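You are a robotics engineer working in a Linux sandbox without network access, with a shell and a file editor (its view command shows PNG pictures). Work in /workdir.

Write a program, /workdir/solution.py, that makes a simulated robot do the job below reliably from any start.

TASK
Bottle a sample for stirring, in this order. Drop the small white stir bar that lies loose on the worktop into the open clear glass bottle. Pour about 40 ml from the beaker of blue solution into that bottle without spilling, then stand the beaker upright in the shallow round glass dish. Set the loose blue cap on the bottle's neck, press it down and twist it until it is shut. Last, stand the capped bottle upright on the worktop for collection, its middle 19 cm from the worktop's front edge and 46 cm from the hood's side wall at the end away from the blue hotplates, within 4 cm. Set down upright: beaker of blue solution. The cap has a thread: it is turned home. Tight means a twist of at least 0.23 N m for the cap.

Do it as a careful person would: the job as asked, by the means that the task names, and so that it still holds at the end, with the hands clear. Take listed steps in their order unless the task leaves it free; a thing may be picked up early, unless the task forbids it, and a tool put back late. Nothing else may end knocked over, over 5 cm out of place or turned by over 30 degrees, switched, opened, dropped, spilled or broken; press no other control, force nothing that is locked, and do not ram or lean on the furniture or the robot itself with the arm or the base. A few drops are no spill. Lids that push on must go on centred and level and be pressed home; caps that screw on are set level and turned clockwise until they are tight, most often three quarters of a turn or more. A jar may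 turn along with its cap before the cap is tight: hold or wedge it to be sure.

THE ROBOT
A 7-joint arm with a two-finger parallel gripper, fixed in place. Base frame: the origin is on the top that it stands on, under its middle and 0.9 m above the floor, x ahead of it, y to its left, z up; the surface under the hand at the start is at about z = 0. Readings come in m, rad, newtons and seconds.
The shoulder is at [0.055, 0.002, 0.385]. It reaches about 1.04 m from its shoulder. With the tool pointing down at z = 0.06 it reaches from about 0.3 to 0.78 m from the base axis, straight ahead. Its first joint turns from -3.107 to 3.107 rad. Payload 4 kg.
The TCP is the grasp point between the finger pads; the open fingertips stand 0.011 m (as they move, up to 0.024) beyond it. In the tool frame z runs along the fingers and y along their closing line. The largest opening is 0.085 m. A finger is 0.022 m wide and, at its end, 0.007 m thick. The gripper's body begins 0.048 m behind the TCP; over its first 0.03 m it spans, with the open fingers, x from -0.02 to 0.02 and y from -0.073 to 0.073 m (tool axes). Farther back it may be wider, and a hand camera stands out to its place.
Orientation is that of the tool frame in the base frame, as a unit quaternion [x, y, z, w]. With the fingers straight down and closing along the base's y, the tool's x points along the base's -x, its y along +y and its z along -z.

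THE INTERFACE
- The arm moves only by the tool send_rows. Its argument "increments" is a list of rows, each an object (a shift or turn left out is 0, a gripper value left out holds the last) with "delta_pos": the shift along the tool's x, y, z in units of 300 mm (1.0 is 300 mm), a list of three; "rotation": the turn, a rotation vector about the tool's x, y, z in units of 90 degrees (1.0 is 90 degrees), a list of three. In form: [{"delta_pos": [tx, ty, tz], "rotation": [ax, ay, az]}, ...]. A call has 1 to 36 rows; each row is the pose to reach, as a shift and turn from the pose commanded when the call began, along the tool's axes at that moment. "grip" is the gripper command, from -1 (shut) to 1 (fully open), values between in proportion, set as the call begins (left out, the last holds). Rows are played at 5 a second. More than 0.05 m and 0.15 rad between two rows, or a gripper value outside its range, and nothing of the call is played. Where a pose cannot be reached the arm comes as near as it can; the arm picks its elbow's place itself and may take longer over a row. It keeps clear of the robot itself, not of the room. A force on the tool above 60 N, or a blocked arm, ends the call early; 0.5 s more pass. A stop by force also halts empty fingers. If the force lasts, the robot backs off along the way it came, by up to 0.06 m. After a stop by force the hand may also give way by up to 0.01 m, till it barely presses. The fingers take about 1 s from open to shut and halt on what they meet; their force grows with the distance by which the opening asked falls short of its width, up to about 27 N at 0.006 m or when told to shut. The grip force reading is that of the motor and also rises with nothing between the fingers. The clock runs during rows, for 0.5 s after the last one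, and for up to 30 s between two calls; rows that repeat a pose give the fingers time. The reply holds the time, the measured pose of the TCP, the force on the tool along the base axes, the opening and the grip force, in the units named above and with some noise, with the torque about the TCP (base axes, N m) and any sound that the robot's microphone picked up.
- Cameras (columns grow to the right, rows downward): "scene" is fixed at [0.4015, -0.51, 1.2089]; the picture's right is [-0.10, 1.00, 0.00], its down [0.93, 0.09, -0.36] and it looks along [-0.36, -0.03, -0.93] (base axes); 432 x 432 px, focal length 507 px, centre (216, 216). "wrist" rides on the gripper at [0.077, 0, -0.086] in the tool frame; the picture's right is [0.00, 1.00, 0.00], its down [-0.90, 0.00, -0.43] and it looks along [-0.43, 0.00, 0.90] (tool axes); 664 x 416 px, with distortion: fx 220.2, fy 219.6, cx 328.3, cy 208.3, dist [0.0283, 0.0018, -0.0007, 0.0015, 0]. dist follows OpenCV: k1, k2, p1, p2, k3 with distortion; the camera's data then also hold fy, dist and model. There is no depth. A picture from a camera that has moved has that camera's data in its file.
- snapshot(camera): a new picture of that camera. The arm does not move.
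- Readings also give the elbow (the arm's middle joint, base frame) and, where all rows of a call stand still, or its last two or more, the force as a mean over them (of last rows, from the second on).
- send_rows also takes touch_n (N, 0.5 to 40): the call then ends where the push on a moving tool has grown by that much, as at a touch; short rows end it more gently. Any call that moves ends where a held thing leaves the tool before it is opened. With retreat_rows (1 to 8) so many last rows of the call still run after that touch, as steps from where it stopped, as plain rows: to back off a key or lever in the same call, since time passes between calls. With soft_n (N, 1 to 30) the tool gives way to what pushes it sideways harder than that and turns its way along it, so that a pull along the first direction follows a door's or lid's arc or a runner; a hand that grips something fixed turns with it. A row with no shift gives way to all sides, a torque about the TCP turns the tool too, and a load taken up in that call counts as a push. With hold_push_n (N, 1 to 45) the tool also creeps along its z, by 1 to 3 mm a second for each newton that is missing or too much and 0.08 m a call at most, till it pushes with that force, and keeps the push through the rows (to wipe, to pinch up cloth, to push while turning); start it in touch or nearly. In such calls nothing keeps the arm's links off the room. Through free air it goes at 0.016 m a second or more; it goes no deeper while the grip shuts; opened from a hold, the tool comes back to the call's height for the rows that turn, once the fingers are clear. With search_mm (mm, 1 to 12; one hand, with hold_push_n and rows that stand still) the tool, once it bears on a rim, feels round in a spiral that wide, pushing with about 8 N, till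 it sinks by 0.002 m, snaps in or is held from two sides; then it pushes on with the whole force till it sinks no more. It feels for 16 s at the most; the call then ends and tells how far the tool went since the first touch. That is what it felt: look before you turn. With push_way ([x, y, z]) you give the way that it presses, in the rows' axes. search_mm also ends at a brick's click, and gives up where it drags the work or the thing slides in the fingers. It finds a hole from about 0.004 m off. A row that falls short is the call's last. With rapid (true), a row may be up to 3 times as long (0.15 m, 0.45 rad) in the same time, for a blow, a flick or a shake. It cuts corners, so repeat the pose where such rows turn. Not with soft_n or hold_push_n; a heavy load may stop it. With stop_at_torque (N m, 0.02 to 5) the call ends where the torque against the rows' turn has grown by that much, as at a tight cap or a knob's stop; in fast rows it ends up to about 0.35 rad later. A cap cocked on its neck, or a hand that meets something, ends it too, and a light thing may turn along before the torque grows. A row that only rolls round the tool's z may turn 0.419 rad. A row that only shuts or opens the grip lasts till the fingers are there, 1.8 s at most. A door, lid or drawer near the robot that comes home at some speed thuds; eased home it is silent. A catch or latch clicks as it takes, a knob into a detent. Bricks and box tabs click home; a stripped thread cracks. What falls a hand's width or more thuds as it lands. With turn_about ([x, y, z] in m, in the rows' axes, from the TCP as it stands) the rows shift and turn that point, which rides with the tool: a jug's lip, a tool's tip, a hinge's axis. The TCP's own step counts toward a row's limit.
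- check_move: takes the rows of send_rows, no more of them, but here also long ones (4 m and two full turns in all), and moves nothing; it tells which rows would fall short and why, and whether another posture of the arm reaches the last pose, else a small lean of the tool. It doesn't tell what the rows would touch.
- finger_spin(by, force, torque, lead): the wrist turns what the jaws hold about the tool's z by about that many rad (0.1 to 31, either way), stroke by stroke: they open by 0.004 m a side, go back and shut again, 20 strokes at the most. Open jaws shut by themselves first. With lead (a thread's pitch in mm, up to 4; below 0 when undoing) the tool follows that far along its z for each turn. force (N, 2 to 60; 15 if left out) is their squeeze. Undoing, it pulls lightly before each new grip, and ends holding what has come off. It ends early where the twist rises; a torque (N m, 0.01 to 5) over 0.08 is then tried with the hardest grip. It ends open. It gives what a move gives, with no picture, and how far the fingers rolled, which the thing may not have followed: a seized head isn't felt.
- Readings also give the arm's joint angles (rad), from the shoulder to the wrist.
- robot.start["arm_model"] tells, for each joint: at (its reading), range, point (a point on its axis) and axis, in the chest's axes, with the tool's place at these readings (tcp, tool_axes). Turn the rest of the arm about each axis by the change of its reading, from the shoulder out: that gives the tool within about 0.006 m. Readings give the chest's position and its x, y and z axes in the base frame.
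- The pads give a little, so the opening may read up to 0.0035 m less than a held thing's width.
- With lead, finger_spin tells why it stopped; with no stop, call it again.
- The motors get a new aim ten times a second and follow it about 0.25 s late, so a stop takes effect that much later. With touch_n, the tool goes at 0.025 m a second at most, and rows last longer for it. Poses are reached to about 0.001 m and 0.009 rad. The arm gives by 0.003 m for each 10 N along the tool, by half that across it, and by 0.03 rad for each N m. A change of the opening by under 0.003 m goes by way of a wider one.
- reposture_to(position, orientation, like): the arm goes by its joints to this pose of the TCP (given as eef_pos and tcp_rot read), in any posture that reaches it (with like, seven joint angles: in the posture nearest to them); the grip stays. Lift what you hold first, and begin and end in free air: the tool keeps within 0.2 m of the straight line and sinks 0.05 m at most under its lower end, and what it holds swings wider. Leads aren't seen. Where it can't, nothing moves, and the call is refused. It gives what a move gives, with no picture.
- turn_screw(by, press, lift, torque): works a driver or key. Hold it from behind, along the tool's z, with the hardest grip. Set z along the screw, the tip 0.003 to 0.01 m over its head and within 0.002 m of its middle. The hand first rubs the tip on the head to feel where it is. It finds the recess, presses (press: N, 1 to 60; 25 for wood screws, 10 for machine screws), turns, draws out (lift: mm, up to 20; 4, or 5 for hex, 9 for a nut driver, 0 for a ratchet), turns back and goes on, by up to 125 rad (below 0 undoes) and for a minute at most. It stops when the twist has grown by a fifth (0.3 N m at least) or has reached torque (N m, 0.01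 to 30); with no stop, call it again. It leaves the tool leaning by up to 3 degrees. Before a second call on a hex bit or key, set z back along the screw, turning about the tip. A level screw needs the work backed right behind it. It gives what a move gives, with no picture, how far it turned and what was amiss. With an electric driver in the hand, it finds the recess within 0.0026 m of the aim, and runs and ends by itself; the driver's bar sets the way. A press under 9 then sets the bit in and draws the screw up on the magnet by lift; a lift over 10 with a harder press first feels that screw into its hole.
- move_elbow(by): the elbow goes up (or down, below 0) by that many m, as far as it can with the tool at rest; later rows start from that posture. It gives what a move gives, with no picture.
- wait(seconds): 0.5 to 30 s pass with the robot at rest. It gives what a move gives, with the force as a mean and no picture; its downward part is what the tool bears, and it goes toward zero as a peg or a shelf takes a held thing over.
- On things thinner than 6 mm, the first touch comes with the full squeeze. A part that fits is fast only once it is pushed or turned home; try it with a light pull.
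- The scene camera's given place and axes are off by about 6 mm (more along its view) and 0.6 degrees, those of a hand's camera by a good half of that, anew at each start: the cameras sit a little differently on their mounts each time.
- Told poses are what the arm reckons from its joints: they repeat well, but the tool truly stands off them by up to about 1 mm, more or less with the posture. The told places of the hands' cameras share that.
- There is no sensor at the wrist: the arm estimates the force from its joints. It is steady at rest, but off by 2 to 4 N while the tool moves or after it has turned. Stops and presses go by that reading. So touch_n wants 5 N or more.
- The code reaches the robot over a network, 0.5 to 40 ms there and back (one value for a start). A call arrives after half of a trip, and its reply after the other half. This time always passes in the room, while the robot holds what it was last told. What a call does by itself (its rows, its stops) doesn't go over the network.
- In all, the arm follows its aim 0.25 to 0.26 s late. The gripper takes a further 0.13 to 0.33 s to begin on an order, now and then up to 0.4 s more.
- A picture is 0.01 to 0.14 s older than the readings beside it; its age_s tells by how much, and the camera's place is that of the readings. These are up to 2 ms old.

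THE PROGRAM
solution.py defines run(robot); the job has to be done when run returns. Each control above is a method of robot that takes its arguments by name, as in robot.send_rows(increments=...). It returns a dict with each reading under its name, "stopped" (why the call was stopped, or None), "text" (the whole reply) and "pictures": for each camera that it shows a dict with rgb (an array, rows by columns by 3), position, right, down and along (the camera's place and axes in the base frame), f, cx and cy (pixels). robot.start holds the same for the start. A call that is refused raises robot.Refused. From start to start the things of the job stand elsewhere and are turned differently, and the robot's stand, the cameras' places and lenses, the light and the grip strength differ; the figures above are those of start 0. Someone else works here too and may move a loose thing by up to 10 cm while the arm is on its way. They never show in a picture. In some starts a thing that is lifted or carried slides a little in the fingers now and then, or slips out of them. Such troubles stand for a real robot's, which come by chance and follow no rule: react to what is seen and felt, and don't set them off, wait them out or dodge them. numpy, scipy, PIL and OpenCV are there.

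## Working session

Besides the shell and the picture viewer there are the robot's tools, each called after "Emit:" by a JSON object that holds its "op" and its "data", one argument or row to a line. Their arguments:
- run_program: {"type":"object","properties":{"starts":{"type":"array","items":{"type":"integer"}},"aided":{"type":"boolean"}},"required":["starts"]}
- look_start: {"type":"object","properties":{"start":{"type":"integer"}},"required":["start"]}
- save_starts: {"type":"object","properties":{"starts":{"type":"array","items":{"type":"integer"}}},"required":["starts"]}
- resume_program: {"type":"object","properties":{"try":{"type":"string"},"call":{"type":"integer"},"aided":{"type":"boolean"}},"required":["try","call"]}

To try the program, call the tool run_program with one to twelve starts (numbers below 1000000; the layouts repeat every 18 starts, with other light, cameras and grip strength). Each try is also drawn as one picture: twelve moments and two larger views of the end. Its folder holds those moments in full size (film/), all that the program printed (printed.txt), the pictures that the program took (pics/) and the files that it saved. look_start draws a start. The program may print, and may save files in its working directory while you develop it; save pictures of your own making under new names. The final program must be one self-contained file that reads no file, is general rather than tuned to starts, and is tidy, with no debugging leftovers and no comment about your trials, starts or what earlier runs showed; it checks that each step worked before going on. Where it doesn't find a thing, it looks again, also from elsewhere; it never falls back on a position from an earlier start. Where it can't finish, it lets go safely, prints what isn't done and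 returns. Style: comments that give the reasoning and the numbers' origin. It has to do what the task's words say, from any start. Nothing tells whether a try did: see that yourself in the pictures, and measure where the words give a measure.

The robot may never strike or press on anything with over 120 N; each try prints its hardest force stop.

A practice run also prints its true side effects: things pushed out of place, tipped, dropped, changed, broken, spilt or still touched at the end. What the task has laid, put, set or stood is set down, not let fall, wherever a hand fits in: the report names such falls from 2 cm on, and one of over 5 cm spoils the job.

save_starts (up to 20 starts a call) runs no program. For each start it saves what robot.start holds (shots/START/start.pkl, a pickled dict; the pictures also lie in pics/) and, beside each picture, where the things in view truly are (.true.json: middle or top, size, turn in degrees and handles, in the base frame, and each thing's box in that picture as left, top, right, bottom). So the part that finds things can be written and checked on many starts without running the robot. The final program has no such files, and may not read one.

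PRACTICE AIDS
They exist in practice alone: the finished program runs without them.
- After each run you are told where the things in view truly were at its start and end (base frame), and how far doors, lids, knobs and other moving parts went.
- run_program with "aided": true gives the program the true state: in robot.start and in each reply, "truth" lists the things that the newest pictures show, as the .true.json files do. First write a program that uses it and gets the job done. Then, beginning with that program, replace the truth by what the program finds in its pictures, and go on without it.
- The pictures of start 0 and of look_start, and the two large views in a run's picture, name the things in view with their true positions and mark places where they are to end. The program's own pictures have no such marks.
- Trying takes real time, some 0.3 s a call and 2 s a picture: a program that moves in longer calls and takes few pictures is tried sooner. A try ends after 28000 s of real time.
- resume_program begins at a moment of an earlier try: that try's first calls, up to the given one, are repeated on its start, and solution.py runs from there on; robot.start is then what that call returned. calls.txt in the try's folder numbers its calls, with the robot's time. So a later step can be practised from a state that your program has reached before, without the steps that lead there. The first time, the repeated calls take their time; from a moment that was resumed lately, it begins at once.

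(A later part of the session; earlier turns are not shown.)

```bash
cd /workdir && ls && cat src/p0_head.py src/p1_kin.py
```

```text
dev
pics
runs
shots
solution.py
src
start0
summ.py
view
from collections import namedtuple

import cv2
import numpy as np
from scipy import ndimage, optimize
from scipy.spatial import cKDTree
from scipy.spatial.transform import Rotation

UP = np.array([0.0, 0.0, 1.0])
rad = np.radians

GOOD_MARGIN, LEAST_MARGIN = 0.03, 0.008


class GiveUp(Exception):
    """A step cannot be finished; the text says which."""


def heading(azimuth):
    return np.array([np.cos(azimuth), np.sin(azimuth), 0.0])


def wrap(angle):
    return (angle + np.pi) % (2 * np.pi) - np.pi


def turn(vector):
    return Rotation.from_rotvec(vector).as_matrix()


def at(xy, z):
    return np.array([xy[0], xy[1], z])


def tool_axes(azimuth, lean=0.0):
    """Tool frame with a level closing line: the camera's side faces the azimuth,
    and the fingers, from pointing straight down, swing that way by lean."""
    h = heading(azimuth)
    z = np.sin(lean) * h - np.cos(lean) * UP
    x = np.cos(lean) * h + np.sin(lean) * UP
    return np.column_stack([x, np.cross(z, x), z])


def line(start, end, step=0.03, swing=0.12):
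    """Rows from one pose (left out) straight to another; a pose is (position, axes)."""
    (p0, r0), (p1, r1) = start, end
    rot = Rotation.from_matrix(r0.T @ r1).as_rotvec()
    n = int(max(1, np.ceil(np.linalg.norm(p1 - p0) / step), np.ceil(np.linalg.norm(rot) / swing)))
    return [(p0 + (p1 - p0) * k / n, r0 @ turn(rot * k / n)) for k in range(1, n + 1)]


def polyline(poses, step=0.03, swing=0.12):
    return [row for a, b in zip(poses, poses[1:]) for row in line(a, b, step, swing)]


# ---------------------------------------------------------------- the arm and its room

class Kinematics:
    """The arm model of robot.start in the hood frame, for many postures at once."""

    def __init__(self, start, frame):
        model = start['arm_model']
        chest = frame @ np.array(start['chest axes']).T
        origin = frame @ np.array(start['chest position'])
        self.zero = np.array(model['at'])
        self.limits = np.array(model['range'])
        self.points = np.array(model['point']) @ chest.T + origin
        axes = np.array(model['axis']) @ chest.T
        self.axes = axes / np.linalg.norm(axes, axis=1, keepdims=True)
        self.cross = [np.cross(np.eye(3), a) for a in self.axes]
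        self.tcp = chest @ np.array(model['tcp']) + origin
        self.tool = Rotation.from_matrix(chest @ np.array(model['tool_axes']).T).as_matrix()
        self.frame = frame

    def forward(self, q):
        """TCP, tool axes, joint points and joint axes for each row of q."""
        r = np.tile(np.eye(3), (len(q), 1, 1))
        t = np.zeros((len(q), 3))
        points, axes = [], []
        for i, k in enumerate(self.cross):
            points.append(r @ self.points[i] + t)
            axes.append(r @ self.axes[i])
            a = (q[:, i] - self.zero[i])[:, None, None]
            r = r @ (np.eye(3) + np.sin(a) * k + (1 - np.cos(a)) * (k @ k))
            t = points[-1] - r @ self.points[i]
        return r @ self.tcp + t, r @ self.tool, np.stack(points, 1), np.stack(axes, 1)

    def step(self, q, pose, rounds=2):
        """The least joint motion to a pose, which is how send_rows picks its elbow.
        Returns the postures and how far each missed before the last round."""
        for _ in range(rounds):
            p, r, points, axes = self.forward(q)
            jac = np.concatenate([np.cross(axes, p[:, None] - points), axes], 2)
            error = np.c_[pose[0] - p, Rotation.from_matrix(pose[1] @ r.transpose(0, 2, 1)).as_rotvec()]
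            gram = jac.transpose(0, 2, 1) @ jac + 1e-5 * np.eye(6)
            q = q + np.clip((jac @ np.linalg.solve(gram, error[:, :, None]))[:, :, 0], -0.5, 0.5)
        return q, np.linalg.norm(error[:, :3], axis=1)

    def postures(self, pose):
        """Postures that reach a pose, with the elbow swung round the line from shoulder to wrist."""
        _, _, straight, _ = self.forward(np.zeros((1, 7)))
        base = straight[0] @ self.frame
        shoulder = np.array([base[0, 0], base[0, 1], base[1, 2]])
        upper, fore = base[3, 2] - base[1, 2], base[5, 2] - base[3, 2]
        r = self.frame.T @ pose[1]
        way = self.frame.T @ pose[0] - r[:, 2] * np.linalg.norm(self.tcp - self.points[5]) - shoulder
        d = np.linalg.norm(way)
        if not upper - fore + 0.05 < d < upper + fore - 0.001:
            return np.zeros((0, 7))
        n = way / d
        side = np.cross(UP, n) / np.linalg.norm(np.cross(UP, n))
        along = (upper ** 2 - fore ** 2 + d * d) / (2 * d)
        seeds = []
        for swivel in rad(np.arange(-90, 91, 10)):
            out = np.cos(swivel) * np.cross(n, side) + np.sin(swivel) * side
            elbow = along * n + np.sqrt(upper ** 2 - along ** 2) * out
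            q1, q2 = np.arctan2(elbow[1], elbow[0]), np.arccos(elbow[2] / upper)
            f = Rotation.from_euler('ZY', [q1, q2]).inv().apply((way - elbow) / fore)
            q3, q4 = np.arctan2(-f[1], f[0]), np.arccos(np.clip(f[2], -1, 1))
            m = (turn(UP * q1) @ Rotation.from_euler('YZY', [q2, -q3, q4]).as_matrix()).T @ r @ turn(UP * np.pi)
            q5, q6 = -np.arctan2(m[1, 2], m[0, 2]), np.arccos(np.clip(m[2, 2], -1, 1))
            q7 = -np.arctan2(m[2, 1], -m[2, 0])
            seeds.append([q1, q2, q3, q4, q5, q6, q7])
            seeds.append([q1, q2, q3, q4, wrap(q5 + np.pi), -q6, wrap(q7 + np.pi)])
        q, miss = self.step(np.array(seeds), pose, 5)
        return q[(miss < 1e-3) & (self.slack(q) > 0)]

    def slack(self, q):
        """Angle left to the nearest joint limit. A nearly straight elbow moves
        sluggishly, so its last 0.15 rad count as used up."""
        return np.minimum(np.minimum(q - self.limits[:, 0], self.limits[:, 1] - q).min(1), q[:, 3] - 0.15)


def finger_tip(gap):
    """How far the tips stand beyond the TCP: the fingers swing on links of 57.5 mm,
    from 11 mm when open to 24 mm when shut."""
    return 0.011 + np.sqrt(0.0575 ** 2 - (gap / 2 - 0.0055) ** 2) - 0.044


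def hand_points(gap):
    """Points on the outline of fingers, linkage, body, cameras and wrist (tool frame)."""
    tip, half = finger_tip(gap), gap / 2
    knuckle = 0.062 + 0.011 * gap / 0.085
    outline = [(tip, half + 0.007, 0.011), (tip - 0.02, half + 0.009, 0.011),
               (tip - 0.048, half + 0.031, 0.014), (-0.07, knuckle, 0.02), (-0.092, knuckle, 0.02)]
    points = []
    for a, b in zip(outline, outline[1:]):
        for z, y, x in np.linspace(a, b, 4):
            points += [(i * x, j * y, z) for i in (-1, 0, 1) for j in (-1, 1)]
    points += [(i * 0.011, j * half, tip) for i in (-1, 0, 1) for j in (-1, 1)]
    points += [(i * 0.02, y, -0.05) for i in (-1, 0, 1) for y in np.linspace(-0.04, 0.04, 5)]
    ring = np.linspace(0, 2 * np.pi, 16, endpoint=False)
    for z in np.arange(-0.08, -0.32, -0.02):
        r = 0.04 if z > -0.135 else 0.048
        points += [(r * np.cos(a), r * np.sin(a), z) for a in ring]
    points += [(x, y, z) for x in (0.06, 0.08, 0.098) for y in (-0.02, 0, 0.02) for z in (-0.075, -0.095, -0.115)]
    points += [(x, y, z) for x in (0.05, 0.078) for y in (-0.048, -0.024, 0, 0.024, 0.048) for z in (-0.135, -0.17)]
    return np.array(points)


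def box_distance(p, low, high):
    return np.linalg.norm(np.maximum(np.maximum(np.array(low) - p, p - np.array(high)), 0), axis=-1)


class Room:
    """What the arm must keep off: the hood, the robot's own stand and the things on the worktop."""

    def __init__(self, frame):
        self.frame = frame
        self.front = -0.175
        self.wall = 1.07
        self.things = {}
        self.clutter = None

    def furniture(self, p):
        base = p @ self.frame
        plate = box_distance(base, (-0.105, -0.14, 0), (0.125, 0.222, 0.112))
        post = np.hypot(base[..., 0] + 0.065, base[..., 1] - 0.17) - 0.03
        rail = box_distance(p, (self.front + 0.035, -9, 0.775), (self.front + 0.085, 9, 9))
        handle = np.hypot(p[..., 0] - self.front + 0.01, p[..., 2] - 0.805) - 0.014
        return np.min([plate, post, rail, handle, self.wall - p[..., 1], self.front + 0.68 - p[..., 0]], 0)

    def loose(self, p, skip=()):
        d = np.full(p.shape[:-1], 0.1)
        for name, cylinders in self.things.items():
            if name not in skip:
                for xy, radius, top in cylinders:
                    out, over = np.linalg.norm(p[..., :2] - xy, axis=-1) - radius, p[..., 2] - top
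                    d = np.minimum(d, np.hypot(np.maximum(out, 0), np.maximum(over, 0))
                                   + np.minimum(np.maximum(out, over), 0))
        if self.clutter is not None:
            d = np.minimum(d, self.clutter.query(p, distance_upper_bound=0.1)[0])
        return d

    def hand(self, poses, gap, skip=()):
        """Least distance of the hand from everything but the worktop and the things in skip."""
        outline = hand_points(gap)
        p = np.array([outline @ r.T + position for position, r in poses])
        body = p[:, outline[:, 2] < -0.03]
        return min(self.furniture(p).min(), self.loose(p, skip).min(), body[..., 2].min())

    def links(self, joints):
        """Least distance of upper arm, forearm and wrist from the room, for each posture."""
        parts = [(1, 3, np.linspace(0.25, 1, 6), 0.052), (3, 3, [0], 0.066), (3, 5, np.linspace(0, 1, 6), 0.05)]
        p = np.stack([joints[:, a] + s * (joints[:, b] - joints[:, a]) for a, b, ss, _ in parts for s in ss], 1)
        radius = np.array([r for _, _, ss, r in parts for _ in ss])
        # Glassware is up to 0.15 m high near the front and 0.26 m at the back.
        over = p[..., 2] - np.where(p[..., 0] > self.front + 0.55, 0.26, 0.15)
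        return (np.minimum(self.furniture(p), over) - radius).min(1)


class Arm:
    """The robot's controls in the hood frame, with every move checked against the room first."""

    def __init__(self, robot, frame, room):
        self.robot, self.frame, self.room = robot, frame, room
        self.kin = Kinematics(robot.start, frame)
        self.heard = ''
        self.read(robot.start)
        self.aim = self.pose

    def read(self, reply):
        self.reply = reply
        self.pose = (self.frame @ np.array(reply['eef_pos']),
                     self.frame @ Rotation.from_quat(reply['tcp_rot']).as_matrix())
        self.q = np.array(reply['joint angles'])
        self.gap = reply['finger_gap']
        self.force = self.frame @ np.array(reply.get('mean force', reply['contact_force']))
        self.heard += reply['text']
        return reply

    def rate(self, q, rows):
        """Least margin (m) of each starting posture along the rows, and the postures at the end.
        Joint limits count too, 0.1 rad as 1 cm."""
        margin = np.full(len(q), 0.06)
        for pose in rows:
            q, miss = self.kin.step(q, pose)
            margin = np.min([margin, self.room.links(self.kin.forward(q)[2]), self.kin.slack(q) / 10,
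                             np.where(miss < 0.012, 1, -miss)], 0)
        return margin, q

    def play(self, rows, **options):
        """Sends rows; returns why the call was stopped, or None."""
        for i in range(0, len(rows), 36):
            part = rows[i:i + 36]
            p0, r0 = self.aim
            increments = [{'delta_pos': (r0.T @ (p - p0) / 0.3).tolist(),
                           'rotation': (Rotation.from_matrix(r0.T @ r).as_rotvec() / (np.pi / 2)).tolist()}
                          for p, r in part]
            stopped = self.read(self.robot.send_rows(increments=increments, **options))['stopped']
            self.aim = self.pose if stopped or 'hold_push_n' in options else part[-1]
            if stopped:
                return stopped
        return None

    def go(self, position, axes=None, step=0.03, swing=0.12, **options):
        target = (np.array(position, float), self.aim[1] if axes is None else axes)
        return self.play(line(self.aim, target, step, swing) + [target], **options)

    def grip(self, gap):
        self.play([self.aim], grip=float(np.clip(2 * gap / 0.085 - 1, -1, 1)))

    def joint_way(self, q0, q1):
        """Margin of the straight way in joint space, along which reposture_to goes."""
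        n = int(np.abs(q1 - q0).max() / 0.06) + 3
        p, r, joints, _ = self.kin.forward(np.linspace(q0, q1, n))
        chord = np.linspace(p[0], p[-1], 30)
        stray = np.linalg.norm(p[:, None] - chord, axis=2).min(1).max()
        if stray > 0.18 or p[:, 2].min() < min(p[0, 2], p[-1, 2]) - 0.04:
            return -1.0
        links = self.room.links(joints)
        # A posture that is tight already may be left, as long as it gets no tighter.
        if links.min() >= links[0] - 0.001:
            links = np.maximum(links, 0.021)
        return min(links.min(), self.room.hand(list(zip(p, r)), self.gap) - 0.02)

    def reposture(self, pose, q):
        self.read(self.robot.reposture_to(position=(self.frame.T @ pose[0]).tolist(),
                                          orientation=Rotation.from_matrix(self.frame.T @ pose[1]).as_quat().tolist(),
                                          like=q.tolist()))
        self.aim = self.pose if self.reply['stopped'] else pose

    def route(self, pose, then=()):
        """The best way to a pose in free air from which the rows in then can follow:
        its margin, and the stops to pass by reposture_to (none: straight rows will do)."""
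        rows, then = line(self.aim, pose), list(then)
        best = min(self.rate(self.q[None], rows + then)[0][0], self.room.hand(rows, self.gap) - 0.015), []
        if best[0] >= GOOD_MARGIN:
            return best
        goals = self.kin.postures(pose)
        if not len(goals):
            return best
        margins = np.minimum(self.rate(goals, [pose] + then)[0], GOOD_MARGIN)
        order = [i for i in np.argsort(0.001 * np.abs(goals - self.q).sum(1) - margins) if margins[i] > 0]
        for i in order:
            if margins[i] > best[0] + 0.002:
                margin = min(margins[i], self.joint_way(self.q, goals[i]))
                if margin > best[0] + 0.002:
                    best = margin, [(pose, goals[i])]
        if best[0] >= 0.02 or not order:
            return best
        # Stretched out, the elbow is low and passes under the sash.
        for reach in (0.7, 0.55):
            hub = (np.array([0.02, reach, 0.27]), tool_axes(rad(90), rad(15)))
            for q in self.kin.postures(hub):
                first = self.joint_way(self.q, q)
                for i in order[:6]:
                    if min(first, margins[i]) > best[0] + 0.002:
                        margin = min(first, margins[i], self.joint_way(q, goals[i]))
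                        if margin > best[0] + 0.002:
                            best = margin, [(hub, q), (pose, goals[i])]
        return best

    def travel(self, pose, then=(), route=None):
        """Goes to a pose in free air; False, and no move, if there is no safe way."""
        margin, stops = route or self.route(pose, then)
        if margin < LEAST_MARGIN:
            return False
        for stop, q in stops:
            self.reposture(stop, q)
            if self.reply['stopped']:
                return False
        return not self.go(*pose)
```

```bash
cd /workdir && cat src/p2_view.py src/p3_find.py
```

```text
# ---------------------------------------------------------------- pictures

class View:
    """A wrist picture with its camera in the hood frame. mount holds the shift (m) and
    turn (rad), in the camera's own axes, by which its told place is off; all views share it."""

    def __init__(self, picture, frame, mount, tool, gap):
        self.rgb = picture['rgb'].astype(np.float32) + 8
        self.grey = np.log(self.rgb.mean(2))
        self.told = (frame @ np.array(picture['position']),
                     frame @ np.column_stack([picture[k] for k in ('right', 'down', 'along')]))
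        self.matrix = np.array([[picture['f'], 0, picture['cx']],
                                [0, picture.get('fy', picture['f']), picture['cy']], [0, 0, 1.0]])
        self.dist = np.array(picture.get('dist', np.zeros(5)), float)
        self.mount, self.tool = mount, tool
        self.open = self.past_hand(gap)
        # The worktop's colour takes the camera's colour cast out of what counts as blue.
        floor = grid(-0.08, 0.14, 0.25, 1.0, 0.0, 0.01)
        colours = self.sample(self.rgb, floor)[self.sees(floor)]
        self.worktop = np.median(colours if len(colours) > 20 else self.rgb[self.open > 0], 0)
        self.white = np.log(self.rgb[..., 2])
        self.blue = np.log(self.rgb[..., 2] / self.rgb[..., 0] * self.worktop[0] / self.worktop[2])

    def camera(self, mount=None):
        mount = self.mount if mount is None else mount
        return self.told[0] + self.told[1] @ mount[:3], self.told[1] @ turn(mount[3:])

    def project(self, p):
        position, axes = self.camera()
        x, y, depth = (axes.T @ (p - position).reshape(-1, 3).T).astype(np.float32)
        depth = np.maximum(depth, 1e-3)
        x, y = np.clip(x / depth, -3, 3), np.clip(y / depth, -3, 3)
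        k1, k2, p1, p2, k3 = self.dist.tolist()
        (fx, _, cx), (_, fy, cy), _ = self.matrix.tolist()
        r = x * x + y * y
        g = 1 + r * (k1 + r * (k2 + r * k3))
        x, y = x * g + 2 * p1 * x * y + p2 * (r + 2 * x * x), y * g + p1 * (r + 2 * y * y) + 2 * p2 * x * y
        return np.stack([fx * x + cx, fy * y + cy], -1).reshape(p.shape[:-1] + (2,))

    def rays(self, pixels):
        """Directions through pixels, in the camera's axes."""
        flat = cv2.undistortPoints(np.array(pixels, float).reshape(-1, 1, 2), self.matrix, self.dist)[:, 0]
        return np.c_[flat, np.ones(len(flat))]

    def onto(self, rays, point, normal=UP, mount=None):
        """Where rays meet the plane through point."""
        position, axes = self.camera(mount)
        d = rays @ axes.T
        return position + d * ((point - position) @ normal / (d @ normal))[:, None]

    def sample(self, image, p):
        return cv2.remap(image, self.project(p), None, cv2.INTER_LINEAR, borderMode=cv2.BORDER_CONSTANT)

    def sees(self, p):
        return self.sample(self.open, p) > 0.99

    def past_hand(self, gap):
        """1 where the room is in view, 0 where fingers, linkage or palm are."""
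        tip, half = finger_tip(gap), gap / 2
        knuckle = 0.062 + 0.011 * gap / 0.085
        boxes = [((-0.037, 0.037), (-0.04, 0.04), (-0.075, -0.062))]
        for s in (-1, 1):
            boxes += [((-0.012, 0.012), (s * half, s * (half + 0.009)), (tip - 0.04, tip)),
                      ((-0.02, 0.02), (s * half, s * (half + 0.032)), (tip - 0.06, tip - 0.034)),
                      ((-0.02, 0.02), (s * 0.012, s * knuckle), (-0.075, tip - 0.055))]
        mask = np.ones(self.grey.shape, np.uint8)
        for xs, ys, zs in boxes:
            corners = np.array([(x, y, z) for x in xs for y in ys for z in zs]) @ self.tool[1].T + self.tool[0]
            cv2.fillConvexPoly(mask, cv2.convexHull(self.project(corners).astype(np.int32)), 0)
        return cv2.erode(mask, np.ones((9, 9), np.uint8)).astype(np.float32)


def grid(x0, x1, y0, y1, z, cell):
    """Points of a level plane, indexed [x, y]."""
    x, y = np.meshgrid(np.arange(x0, x1, cell), np.arange(y0, y1, cell), indexing='ij')
    return np.stack([x, y, np.full_like(x, z)], -1)


def around(centre, reach):
    return centre[0] - reach, centre[0] + reach, centre[1] - reach, centre[1] + reach


# Seen from above, a glass rim is a dark ring: its radius, its height over the worktop, the
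# width of its line, and the contrast (log of brightness) that the line has at the least.
Ring = namedtuple('Ring', 'radius top width contrast')
RINGS = {'bottle': Ring(0.0170, 0.138, 0.003, 0.45),
         'beaker': Ring(0.0270, 0.077, 0.002, 0.18),
         'dish': Ring(0.0431, 0.0155, 0.001, 0.06)}
CAP_RADIUS, CAP_TOP = 0.0226, 0.027
BAR_LENGTH, BAR_RADIUS = 0.033, 0.005

Sighting = namedtuple('Sighting', 'view centre score rays angle', defaults=(None, 0.0))
ROUND = np.linspace(0, 2 * np.pi, 90, endpoint=False)


def circle(centre, radii, axes=np.eye(3)):
    """Points round a centre, indexed [angle, radius]."""
    spokes = np.cos(ROUND)[:, None] * axes[:, 0] + np.sin(ROUND)[:, None] * axes[:, 1]
    return centre + spokes[:, None] * np.asarray(radii)[..., None]


def annulus(inner, outer, cell):
    n = int(outer / cell) + 1
    r = np.hypot(*np.mgrid[-n:n + 1, -n:n + 1]) * cell
    kernel = ((r >= inner) & (r <= outer)).astype(np.float32)
    return kernel / kernel.sum()


def masked_mean(image, seen, kernel, least=0.5):
    part = cv2.filter2D(seen, -1, kernel, borderType=cv2.BORDER_CONSTANT)
    total = cv2.filter2D(image * seen, -1, kernel, borderType=cv2.BORDER_CONSTANT)
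    return np.where(part > least, total / np.maximum(part, least), np.nan)


def peaks(score, least, count, apart):
    score = np.nan_to_num(score, nan=-1)
    spots = np.argwhere((score == ndimage.maximum_filter(score, apart)) & (score > least))
    return [tuple(i) for i in sorted(spots, key=lambda i: -score[tuple(i)])[:count]]


def trace_ring(view, centre, ring, band, axes=np.eye(3)):
    """Along each spoke, the darkest line within band of the ring: its radius and its
    contrast, which is nan where the spoke is hidden."""
    pixel = np.linalg.norm(centre - view.camera()[0]) / view.matrix[0, 0]
    width, step = max(ring.width, 1.6 * pixel), pixel / 3
    offsets = np.arange(-band - 2 * width, band + 2 * width, step)
    spokes = circle(centre, ring.radius + offsets, axes)
    grey = ndimage.uniform_filter1d(view.sample(view.grey, spokes), int(width / step) | 1, axis=1)
    flank = int(round(1.1 * width / step))
    dark = np.minimum(np.roll(grey, flank, 1), np.roll(grey, -flank, 1)) - grey
    dark[:, np.abs(offsets) > band] = -1
    contrast, place = dark.max(1), offsets[dark.argmax(1)]
    weight = np.maximum(dark - 0.5 * contrast[:, None], 0) * (np.abs(offsets - place[:, None]) < width) + 1e-9
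    radii = ring.radius + (weight * offsets).sum(1) / weight.sum(1)
    return radii, np.where(view.sees(spokes).all(1), contrast, np.nan)


def fit_ring(view, centre, ring, axes=np.eye(3), band=0.004, loose=0.01, least=0.5):
    """The ring nearest to centre, or None. Its size tells its distance; loose is how far
    (m, one sigma) it may lie off the plane through centre."""
    guess, normal = centre, axes[:, 2]
    pixel = np.linalg.norm(centre - view.camera()[0]) / view.matrix[0, 0]
    noise = max(0.0004, 0.45 * pixel)
    for reach in (band, 0.002):
        radii, contrast = trace_ring(view, centre, ring, reach, axes)
        seen, good = np.isfinite(contrast), np.nan_to_num(contrast) > 0.4 * ring.contrast
        if seen.mean() < least or good.sum() < 0.5 * seen.sum():
            return None
        rays = view.rays(view.project(circle(centre, radii[:, None], axes)[good, 0]))

        def misfit(c):
            off = np.linalg.norm(view.onto(rays, c, normal) - c, axis=1) - ring.radius
            return np.r_[off / noise, 3 * (c - guess) @ normal / loose]

        fit = optimize.least_squares(misfit, centre, loss='cauchy', x_scale=0.001, max_nfev=15)
        centre, inside = fit.x, np.abs(fit.fun[:-1]) < 2
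    strength = min(1.0, np.median(contrast[seen]) / ring.contrast)
    return Sighting(view, centre, inside.sum() / seen.sum() * strength ** 2, rays[inside])


def ring_sightings(view, name, area):
    ring, cell = RINGS[name], 0.0015
    plane = grid(*area, ring.top, cell)
    seen = view.sees(plane).astype(np.float32)
    lines = cv2.morphologyEx(view.sample(view.grey, plane), cv2.MORPH_BLACKHAT, np.ones((5, 5), np.uint8))
    lines = np.minimum(lines / (1.5 * ring.contrast), 1)
    on, inner, outer = (masked_mean(lines, seen, annulus(r - 0.0015, r + 0.0015, cell))
                        for r in ring.radius + np.array([0, -0.006, 0.006]))
    found = []
    for spot in peaks(on - (inner + outer) / 2, 0.12, 4, 9):
        sighting = fit_ring(view, plane[spot], ring)
        if sighting and sighting.score > 0.42 and abs(sighting.centre[2] - ring.top) < 0.015:
            # The known height tells the distance better than the ring's size in one picture.
            ray = (sighting.centre - view.camera()[0]) @ view.camera()[1]
            found.append(sighting._replace(centre=view.onto(ray[None], UP * ring.top)[0]))
    return found


def spout_evidence(sighting, axes=np.eye(3)):
    """For each direction, how far the beaker's rim bulges there (the spout stands out by 4.5 mm)."""
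    ring = RINGS['beaker']
    radii, contrast = trace_ring(sighting.view, sighting.centre, ring._replace(radius=ring.radius + 0.002),
                                 0.004, axes)
    good = np.nan_to_num(contrast) > 0.4 * ring.contrast
    bulge = np.where(good, radii - np.median(radii[good]), 0) if good.any() else np.zeros(len(ROUND))
    return (ndimage.gaussian_filter1d(bulge, 2, mode='wrap') - ndimage.gaussian_filter1d(bulge, 12, mode='wrap'))


def blue_outline(view, centre, radii, level, axes=np.eye(3)):
    """Rays to where, going outward along each spoke, the blue ends."""
    spokes = circle(centre, radii, axes)
    blue = view.sample(view.blue, spokes)
    edge = (blue[:, :-1] > level) & (blue[:, 1:] <= level) & (view.sees(spokes)[:, 1:])
    rows = np.flatnonzero(edge.any(1))
    last = edge.shape[1] - 1 - edge[rows, ::-1].argmax(1)
    share = (blue[rows, last] - level) / (blue[rows, last] - blue[rows, last + 1])
    points = spokes[rows, last] + share[:, None] * (spokes[rows, last + 1] - spokes[rows, last])
    return view.rays(view.project(points)) if len(rows) else np.zeros((0, 3))


def cap_sightings(view, area, top=CAP_TOP):
    """Blue patches whose outline is that of an upright cylinder of the cap's size."""
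    cell = 0.002
    plane = grid(*area, top, cell)
    seen = view.sees(plane).astype(np.float32)
    blue = (view.sample(view.blue, plane) > 0.3).astype(np.float32)
    score = (masked_mean(blue, seen, annulus(0, 0.02, cell), 0.6)
             - 0.7 * masked_mean(blue, seen, annulus(0.025, 0.033, cell), 0.3))
    found = []
    for spot in peaks(ndimage.gaussian_filter(np.nan_to_num(score), 1), 0.5, 3, 15):
        rays = blue_outline(view, plane[spot], np.arange(0.012, 0.042, 0.0005), 0.33)
        if len(rays) < 45:
            continue
        upper, lower = view.onto(rays, UP * top)[:, :2], view.onto(rays, UP * (top - 0.023))[:, :2]

        def misfit(xy):
            way = lower - upper
            share = np.clip(((xy - upper) * way).sum(1) / (way * way).sum(1), 0, 1)
            return (np.linalg.norm(upper + share[:, None] * way - xy, axis=1) - CAP_RADIUS) / 0.0007

        fit = optimize.least_squares(misfit, plane[spot][:2], loss='cauchy', x_scale=0.001, max_nfev=15)
        centre = at(fit.x, top)
        # The solution is much darker than the cap's top.
        face = np.median(view.sample(view.rgb[..., 2], circle(centre, [0.012])))
        score = (np.abs(fit.fun) < 2).mean() * min(1.0, face / view.worktop[2] / 0.75) ** 2
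        if score > 0.55:
            found.append(Sighting(view, centre, score, rays))
    return found


def bar_template(angle, cell):
    """The bar from above: a bright capsule in a narrow shadow."""
    n = int(0.022 / cell)
    x, y = np.mgrid[-n:n + 1, -n:n + 1] * cell
    along, across = x * np.cos(angle) + y * np.sin(angle), y * np.cos(angle) - x * np.sin(angle)
    out = np.hypot(np.maximum(np.abs(along) - BAR_LENGTH / 2 + BAR_RADIUS, 0), across) - BAR_RADIUS
    return np.interp(out, [-0.0025, 0.0008, 0.006], [1, -0.5, 0]).astype(np.float32)


def bar_match(view, area, cell, angles):
    """Correlation of the plane at the bar's height with the bar at each angle, indexed [angle, x, y].
    White shows best against the cream worktop in the blue channel; slow changes of light are taken out."""
    plane = grid(*area, 0.007, cell)
    white = view.sample(view.white, plane)
    white -= cv2.blur(white, (int(0.025 / cell) | 1,) * 2)
    n = int(0.022 / cell)
    match = np.array([cv2.matchTemplate(white, bar_template(a, cell), cv2.TM_CCOEFF_NORMED) for a in angles])
    return match * ndimage.minimum_filter(view.sees(plane), n + 1)[n:-n, n:-n], plane[n:-n, n:-n]


def bar_sightings(view, area):
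    coarse = rad(np.arange(0, 180, 15))
    match, plane = bar_match(view, np.add(area, [-0.022, 0.022, -0.022, 0.022]), 0.002, coarse)
    found = []
    for spot in peaks(match.max(0), 0.45, 4, 15):
        angles = coarse[match[:, spot[0], spot[1]].argmax()] + rad(np.arange(-12, 13, 2))
        fine, points = bar_match(view, around(plane[spot], 0.026), 0.0005, angles)
        i, x, y = np.unravel_index(fine.argmax(), fine.shape)
        centre = points[x, y]
        # The bar is white, no duller than the bare worktop round it, and unlike a gleam
        # along the worktop's lip it stops short at both ends.
        middle, ring = circle(centre, [0.002]), circle(centre, [0.024])
        level, bare = np.median(view.sample(view.white, middle)), np.median(view.sample(view.white, ring))
        ends = view.sample(view.white, centre + np.multiply.outer([[-0.0115, -0.0195], [0.0115, 0.0195]],
                                                                  heading(angles[i])))
        if (fine.max() > 0.5 and level > bare - 0.02 and bare > np.log(view.worktop[2]) - 0.4
                and (ends[:, 0] - ends[:, 1]).min() > 0.04 and -0.05 < np.median(view.sample(view.blue, middle)) < 0.3):
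            found.append(Sighting(view, centre, min(1.0, fine.max() / 0.8) ** 2, None, angles[i]))
    return found


def sightings(view, name, area):
    if name == 'cap':
        return cap_sightings(view, area)
    if name == 'bar':
        return bar_sightings(view, area)
    found = ring_sightings(view, name, area)
    if name == 'beaker':
        # Of all beakers, the one with blue below its rim.
        found = [s for s in found if view.sample(view.blue, circle(at(s.centre, 0.02), [0.008, 0.016])).mean() > 0.15]
    return found


def agreeing(found, views, within):
    """The sightings of the place that most views agree on; a view that shows
    the place with nothing there counts against it."""
    best, best_score = [], 0.0
    for s in found:
        group = [max(near, key=lambda t: t.score) for v in views
                 if (near := [t for t in found if t.view is v and np.linalg.norm(t.centre - s.centre) < within])]
        showing = sum(bool(v.sees(circle(s.centre, [0.03])).all()) for v in views if all(t.view is not v for t in group))
        score = sum(t.score for t in group) - 0.25 * showing
        if len(group) >= 2 and score > best_score:
            best, best_score = group, score
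    return best


def calibrate(mount, groups):
    """Fits the camera's mount and the rings' centres to all sightings. The mount is known to
    about 3 mm (6 along the view) and 0.35 degrees; one sighting is worth three points of 0.3 mm."""
    centres = np.array([np.mean([s.centre for s in group], 0) for _, group in groups])

    def misfit(x):
        out = [x[:6] / [0.003, 0.003, 0.006, 0.006, 0.006, 0.006]]
        for (name, group), centre in zip(groups, x[6:].reshape(-1, 3)):
            out.append([(centre[2] - RINGS[name].top) / 0.0015])
            for s in group:
                off = np.linalg.norm(s.view.onto(s.rays, centre, UP, x[:6]) - centre, axis=1) - RINGS[name].radius
                out.append(np.arcsinh(off / 0.0007) * 0.7 / 0.3 * np.sqrt(3 / len(off)))
        return np.concatenate(out)

    x = optimize.least_squares(misfit, np.r_[mount, centres.ravel()], x_scale=0.001, max_nfev=20).x
    mount[:] = x[:6]
    return x[6:].reshape(-1, 3)


def strongest_step(profile, width):
    """Index and size of the greatest rise from one stretch of a profile to the next."""
    mean = np.convolve(profile, np.ones(width) / width, 'valid')
    rise = np.nan_to_num(mean[width:] - mean[:-width], nan=-9)
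    return rise.argmax() + width, rise.max()


def median_where_seen(view, image, plane, axis):
    seen = view.sees(plane)
    values = np.ma.median(np.ma.array(view.sample(image, plane), mask=~seen), axis).filled(np.nan)
    return np.where(seen.sum(axis) >= 12, values, np.nan)


def front_edge(views):
    """x of the step from the dull floor up to the bright worktop, or None."""
    found = []
    for view in views:
        for y in (0.3, 0.5, 0.7):
            plane = grid(-0.4, 0.0, y, y + 0.2, 0.0, 0.002)
            i, rise = strongest_step(median_where_seen(view, view.grey, plane, 1), 6)
            if rise > 0.15:
                found.append(plane[i, 0, 0])
    if len(found) < 3 or np.median(np.abs(found - np.median(found))) > 0.01:
        return None
    # The edge is rounded, so that what shows of it ends some 5 mm short.
    return np.median(found) - 0.005


def side_wall(views, front):
    """y of the step from the cream worktop to the grey wall, or None.
    A cream bead 15 mm high runs along the wall's foot."""
    best = None, 0.04
    for view in views:
        plane = grid(front + 0.08, front + 0.28, 0.8, 1.35, 0.015, 0.002)
        i, rise = strongest_step(median_where_seen(view, view.blue, plane, 0), 15)
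        if rise > best[1]:
            best = plane[0, i, 1], rise
    return best[0]
```

```bash
cd /workdir && cat dev/dbg.py dev/e3.py dev/e4.py dev/e5.py dev/fake.py dev/off.py dev/mont.py; ls runs
```

```text
import os, sys, pickle, time
def find(o, name):
    for t in o.get('truth', []):
        if t['name'] == name: return t
SKIP=('clock','eef_pos','tcp_rot','contact_force','torque','finger_gap','finger_force','elbow','chest position','chest axes',"joints allow a turn about the tool's z of",'joint angles')
def st(a, tag):
    o=a.reply
    print(tag, o['clock'], np.round(a.pose[0],4), 'F', o['contact_force'], 'T', o['torque'], 'gap', o['finger_gap'], o['finger_force'], 'q', np.round(a.q,2), [l for l in o['text'].split('\n') if l.split(':')[0] not in SKIP])
def setup(robot):
    s = np.sign(robot.start['eef_pos'][1]); F = np.diag([s, s, 1.0])
    room = Room(F); return Arm(robot, F, room), room, F
def best_posture(a, pose, rows):
    q = a.kin.postures(pose); m, _ = a.rate(q, [pose]+rows)
    w = np.array([a.joint_way(a.q, x) for x in q])
    sc = np.minimum(np.minimum(m, w+0.01), 0.035) - 0.002*np.abs(q-a.q).sum(1)
    i = np.argmax(sc); print('posture', np.round(q[i],2), m[i], w[i], m.max()); assert m[i]>0.01 and w[i]>0; return q[i]
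def snap(a, tag):
    o = a.robot.snapshot(camera='wrist'); pickle.dump((tag, o, a.reply), open('s_%s.pkl'%tag,'wb')); return o
def side(a, P, tag, az=rad(20), z=0.075):
    R = tool_axes(az, rad(72)); p = at(P, z)-heading(az)*0.075
    hov = (p+UP*0.2, R)
    a.reposture(hov, best_posture(a, hov, line(hov,(p,R)))); a.go(p, R); snap(a, tag); a.go(*hov)
def run(robot):
    a, room, F = setup(robot)
    T = lambda n: F@np.array(find(robot.start, n)['centre'])
    B, M, D = T('beaker of blue solution'), T('sample bottle'), T('glass dish')
    sp = wrap(rad(find(robot.start,'beaker of blue solution')['yaw']) + (np.pi if F[0,0]>0 else 0))
    room.things = {'bottle': [(M[:2], 0.035, 0.136)]}
    az = rad(140); al = rad(45)
    R0 = tool_axes(sp, al); R = tool_axes(az, al); h = heading(az)
    g = at(B, 0.045)
    lip = R.T@(h*0.031+[0,0,0.076-0.045])
    def pose(d):
        Rt = tool_axes(az, al-rad(d))
        L = at(M, 0.136+np.interp(d, [0, 40, 50, 70], [0.09, 0.022, 0.014, 0.008])) - h*0.003
        return L-Rt@lip, Rt
    hov = (g+[0,0,0.2], R0); pre = (g-R0[:,2]*0.04+[0,0,0.04], R0)
    RD = tool_axes(rad(100), al)
    rows = polyline([hov, pre, (g,R0), (g+UP*0.16,R0), pose(0), pose(40), pose(70), pose(40), pose(0), (at(D,0.2),RD), (at(D,0.04),RD)])
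    a.reposture(hov, best_posture(a, hov, rows)); st(a, 'hover')
    a.go(*pre); snap(a,'pre')
    a.go(g, R0, step=0.01); snap(a,'at')
    a.grip(0); st(a,'grip'); snap(a,'grip')
    a.go(g+[0,0,0.16], step=0.015); snap(a,'lift')
    a.go(*pose(0), step=0.015); snap(a,'over')
    a.play([pose(d) for d in np.arange(2, 41, 2)]); snap(a,'40')
    for d0 in range(40, 68, 4):
        a.play([pose(d) for d in np.arange(d0+0.5, d0+4.1, 0.5)]); snap(a,str(d0+4))
    a.read(robot.wait(seconds=2)); snap(a,'wait')
    a.play([pose(d) for d in np.arange(66, -1, -3)]); a.read(robot.wait(seconds=2)); snap(a,'back')
    a.go(at(D,0.2), RD, step=0.015)
    a.go(at(D,0.06), RD, step=0.015)
    a.go(at(D,0.035), RD, step=0.002, touch_n=6); snap(a,'down')
    a.grip(0.085)
    a.go(a.aim[0]-RD[:,2]*0.05+[0,0,0.05], step=0.015); snap(a,'left')
    a.go([0, 0.65, 0.25])
    a.go([M[0], M[1]-0.05, 0.2], tool_axes(rad(100), 0.45)); snap(a,'top')
    a.go([0, 0.55, 0.3])
    side(a, M, 'sideM', rad(10)); side(a, D, 'sideD', rad(30))
def view_pose(cam, az, lean):
    R = tool_axes(rad(az), rad(lean)); return np.array(cam)-R@[0.077,0,-0.086], R
VIEWS = [((0.0,0.42,0.35),90,15),((-0.06,0.52,0.34),30,20),((0.0,0.72,0.34),70,25),((0.03,0.8,0.33),100,40),((0.1,0.62,0.33),150,30),((0.1,0.42,0.33),180,25)]
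def run(robot):
    a, room, F = setup(robot)
    room.things={'all':[(np.array([0.05,0.6]),0.45,0.15)]}
    out=[]
    for v in VIEWS:
        pose=view_pose(*v); t=time.time(); r=a.route(pose); print(v, round(r[0],3), len(r[1]), round(time.time()-t,2), end=' ')
        if a.travel(pose, route=r):
            print(np.round(a.q,2), a.reply['stopped'], a.reply['clock'])
            o=robot.snapshot(camera='wrist'); out.append((o, a.reply))
    pickle.dump((robot.start,out),open('survey.pkl','wb'))
def snap(a, tag):
    o = a.robot.snapshot(camera='wrist'); pickle.dump((tag, o, a.reply), open('s_%s.pkl'%tag,'wb')); return o
def tr(a, *names):
    print('    ', [(t['name'][:6], t['centre'], t.get('yaw'), t.get('tilt')) for t in a.reply.get('truth',[]) if t['name'] in names])
def run(robot):
    a, room, F = setup(robot)
    T = lambda n: F@np.array(find(robot.start, n)['centre'])
    M, P = T('sample bottle'), T('long stir bar')
    room.things = {'bottle': [(M[:2], 0.035, 0.136)]}
    az = rad(find(robot.start,'long stir bar')['yaw']); R = tool_axes(az)
    g = at(P+0.008*heading(az), 0.026)
    assert a.travel((g+UP*0.2, R), line((g+UP*0.2,R),(g,R)))
    a.grip(0.03); a.go(g+UP*0.04); snap(a,'barpre'); a.go(g, step=0.01); st(a,'bar at'); snap(a,'barat')
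    a.grip(0); st(a,'grip'); a.go(g+UP*0.22); st(a,'lift'); snap(a,'barheld'); tr(a,'long stir bar')
    R = tool_axes(rad(150), rad(60)); end = np.array([-0.0245,0,0.0205])
    p = at(M,0.134)-0.004*heading(rad(150))-R@end
    assert a.travel((p+UP*0.06,R), line((p+UP*0.06,R),(p,R))); snap(a,'barover'); tr(a,'long stir bar')
    a.go(p, step=0.01); snap(a,'barin'); a.grip(0.022); st(a,'drop'); snap(a,'bardrop'); tr(a,'long stir bar')
    a.go(p+UP*0.08); a.grip(0.085)
    R=tool_axes(rad(130),rad(25)); assert a.travel((at(M,0.29)-R@[0.077,0,-0.086],R)); snap(a,'barcheck')
    C = np.array([0.01,0.62,0.026]); R = tool_axes(rad(180))
    o = at(M,0.138)
    assert a.travel((C+UP*0.2,R), polyline([(C+UP*0.2,R),(C,R),(C+UP*0.2,R),(at(M,0.2),R),(o,R),(o,tool_axes(rad(90))),(o,tool_axes(0))]))
    a.grip(0.07); a.go(C+UP*0.05); snap(a,'cappre'); a.go(C, step=0.01); a.grip(0); st(a,'cap'); snap(a,'capat')
    a.go(C+UP*0.18); a.go(at(M,0.19)); snap(a,'capover'); tr(a,'cap','sample bottle')
    a.go(at(M,0.17), step=0.01)
    a.go(at(M,0.13), step=0.002, touch_n=6); st(a,'touch'); snap(a,'captouch'); tr(a,'cap','sample bottle')
    a.play([a.aim]*5, hold_push_n=12, search_mm=4); st(a,'search'); tr(a,'cap','sample bottle')
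    for k in range(9):
        p,R=a.aim
        a.play([(p,R@turn(UP*0.1*(i+1))) for i in range(4)], hold_push_n=20); st(a,'turn%d'%k); tr(a,'cap','sample bottle')
"""Kinematic stand-in for the robot, to check plans offline."""
import numpy as np, pickle
from scipy.spatial.transform import Rotation
class Fake:
    class Refused(Exception): pass
    def __init__(s, S, n):
        s.S=S; s.start=pickle.load(open(f'/workdir/shots/{n}/start.pkl','rb')); s.k=S.Kinematics(s.start,np.eye(3)); s.q=np.array(s.start['joint angles']); s.gap=0.085; s.t=0
    def rep(s):
        p,r,_,_=s.k.forward(s.q[None])
        return {'stopped':None,'text':'','clock':s.t,'eef_pos':p[0].tolist(),'tcp_rot':Rotation.from_matrix(r[0]).as_quat().tolist(),'joint angles':s.q.tolist(),'finger_gap':s.gap,'finger_force':0,'contact_force':[0,0,0],'torque':[0,0,0]}
    def send_rows(s, increments, **kw):
        p,r,_,_=s.k.forward(s.q[None]); p,r=p[0],r[0]
        for i in increments:
            s.q=s.k.step(s.q[None],(p+r@np.array(i['delta_pos'])*0.3, r@Rotation.from_rotvec(np.array(i['rotation'])*np.pi/2).as_matrix()),3)[0][0]; s.t+=0.2
        return s.rep()
    def reposture_to(s, position, orientation, like): s.q=np.array(like); s.t+=4; return s.rep()
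    def snapshot(s, camera): return {}
import sys,pickle,glob,time,json,os,types
import numpy as np, cv2
np.set_printoptions(precision=4,suppress=True,linewidth=160)
src=''.join(open(f).read() for f in sorted(glob.glob('/workdir/src/p*.py')))
exec(compile(src,'solution_all','exec'))
def mkview(o,rep,F,mount):
    tool=(F@np.array(rep['eef_pos']),F@Rotation.from_quat(rep['tcp_rot']).as_matrix())
    return View(o['pictures']['wrist'],F,mount,tool,rep['finger_gap'])
def load(path):
    start,out=pickle.load(open(path,'rb'));s=np.sign(start['eef_pos'][1]);F=np.diag([s,s,1.0]);mount=np.zeros(6)
    T={}
    for o in [start]+[o for o,r in out]:
        for t in o.get('truth',[]):
            if 'centre' in t: T[t['name']]=dict(t,centre=F@np.array(t['centre']),yaw=t.get('yaw',0)+(180 if s<0 else 0))
    return [mkview(o,r,F,mount) for o,r in out],T,F,mount
def bgr(x): return np.clip(x[...,::-1]-8,0,255).astype(np.uint8)
import sys,cv2,numpy as np
# usage: mont.py out cols scale [crop x0,y0,x1,y1 | -] files...
out,cols,sc,crop=sys.argv[1],int(sys.argv[2]),float(sys.argv[3]),sys.argv[4]
ims=[]
for f in sys.argv[5:]:
    i=cv2.imread(f)
    if crop!='-':
        x0,y0,x1,y1=map(int,crop.split(',')); i=i[y0:y1,x0:x1]
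    i=cv2.resize(i,None,fx=sc,fy=sc,interpolation=cv2.INTER_CUBIC if sc>1 else cv2.INTER_AREA)
    p=f.split('/'); cv2.putText(i,(p[1][:14]+' ' if len(p)>2 else '')+p[-1][:7],(3,14),0,0.45,(0,0,255),1); ims.append(i)
H=max(i.shape[0] for i in ims);W=max(i.shape[1] for i in ims)
ims=[cv2.copyMakeBorder(i,0,H-i.shape[0],0,W-i.shape[1],0) for i in ims]
while len(ims)%cols: ims.append(ims[0]*0)
cv2.imwrite(out,np.vstack([np.hstack(ims[r:r+cols]) for r in range(0,len(ims),cols)]))
002_start0
003_start0
004_start0
005_start0
006_start6
007_start12
007_start14
007_start15
007_start3
007_start5
007_start7
008_start6
```

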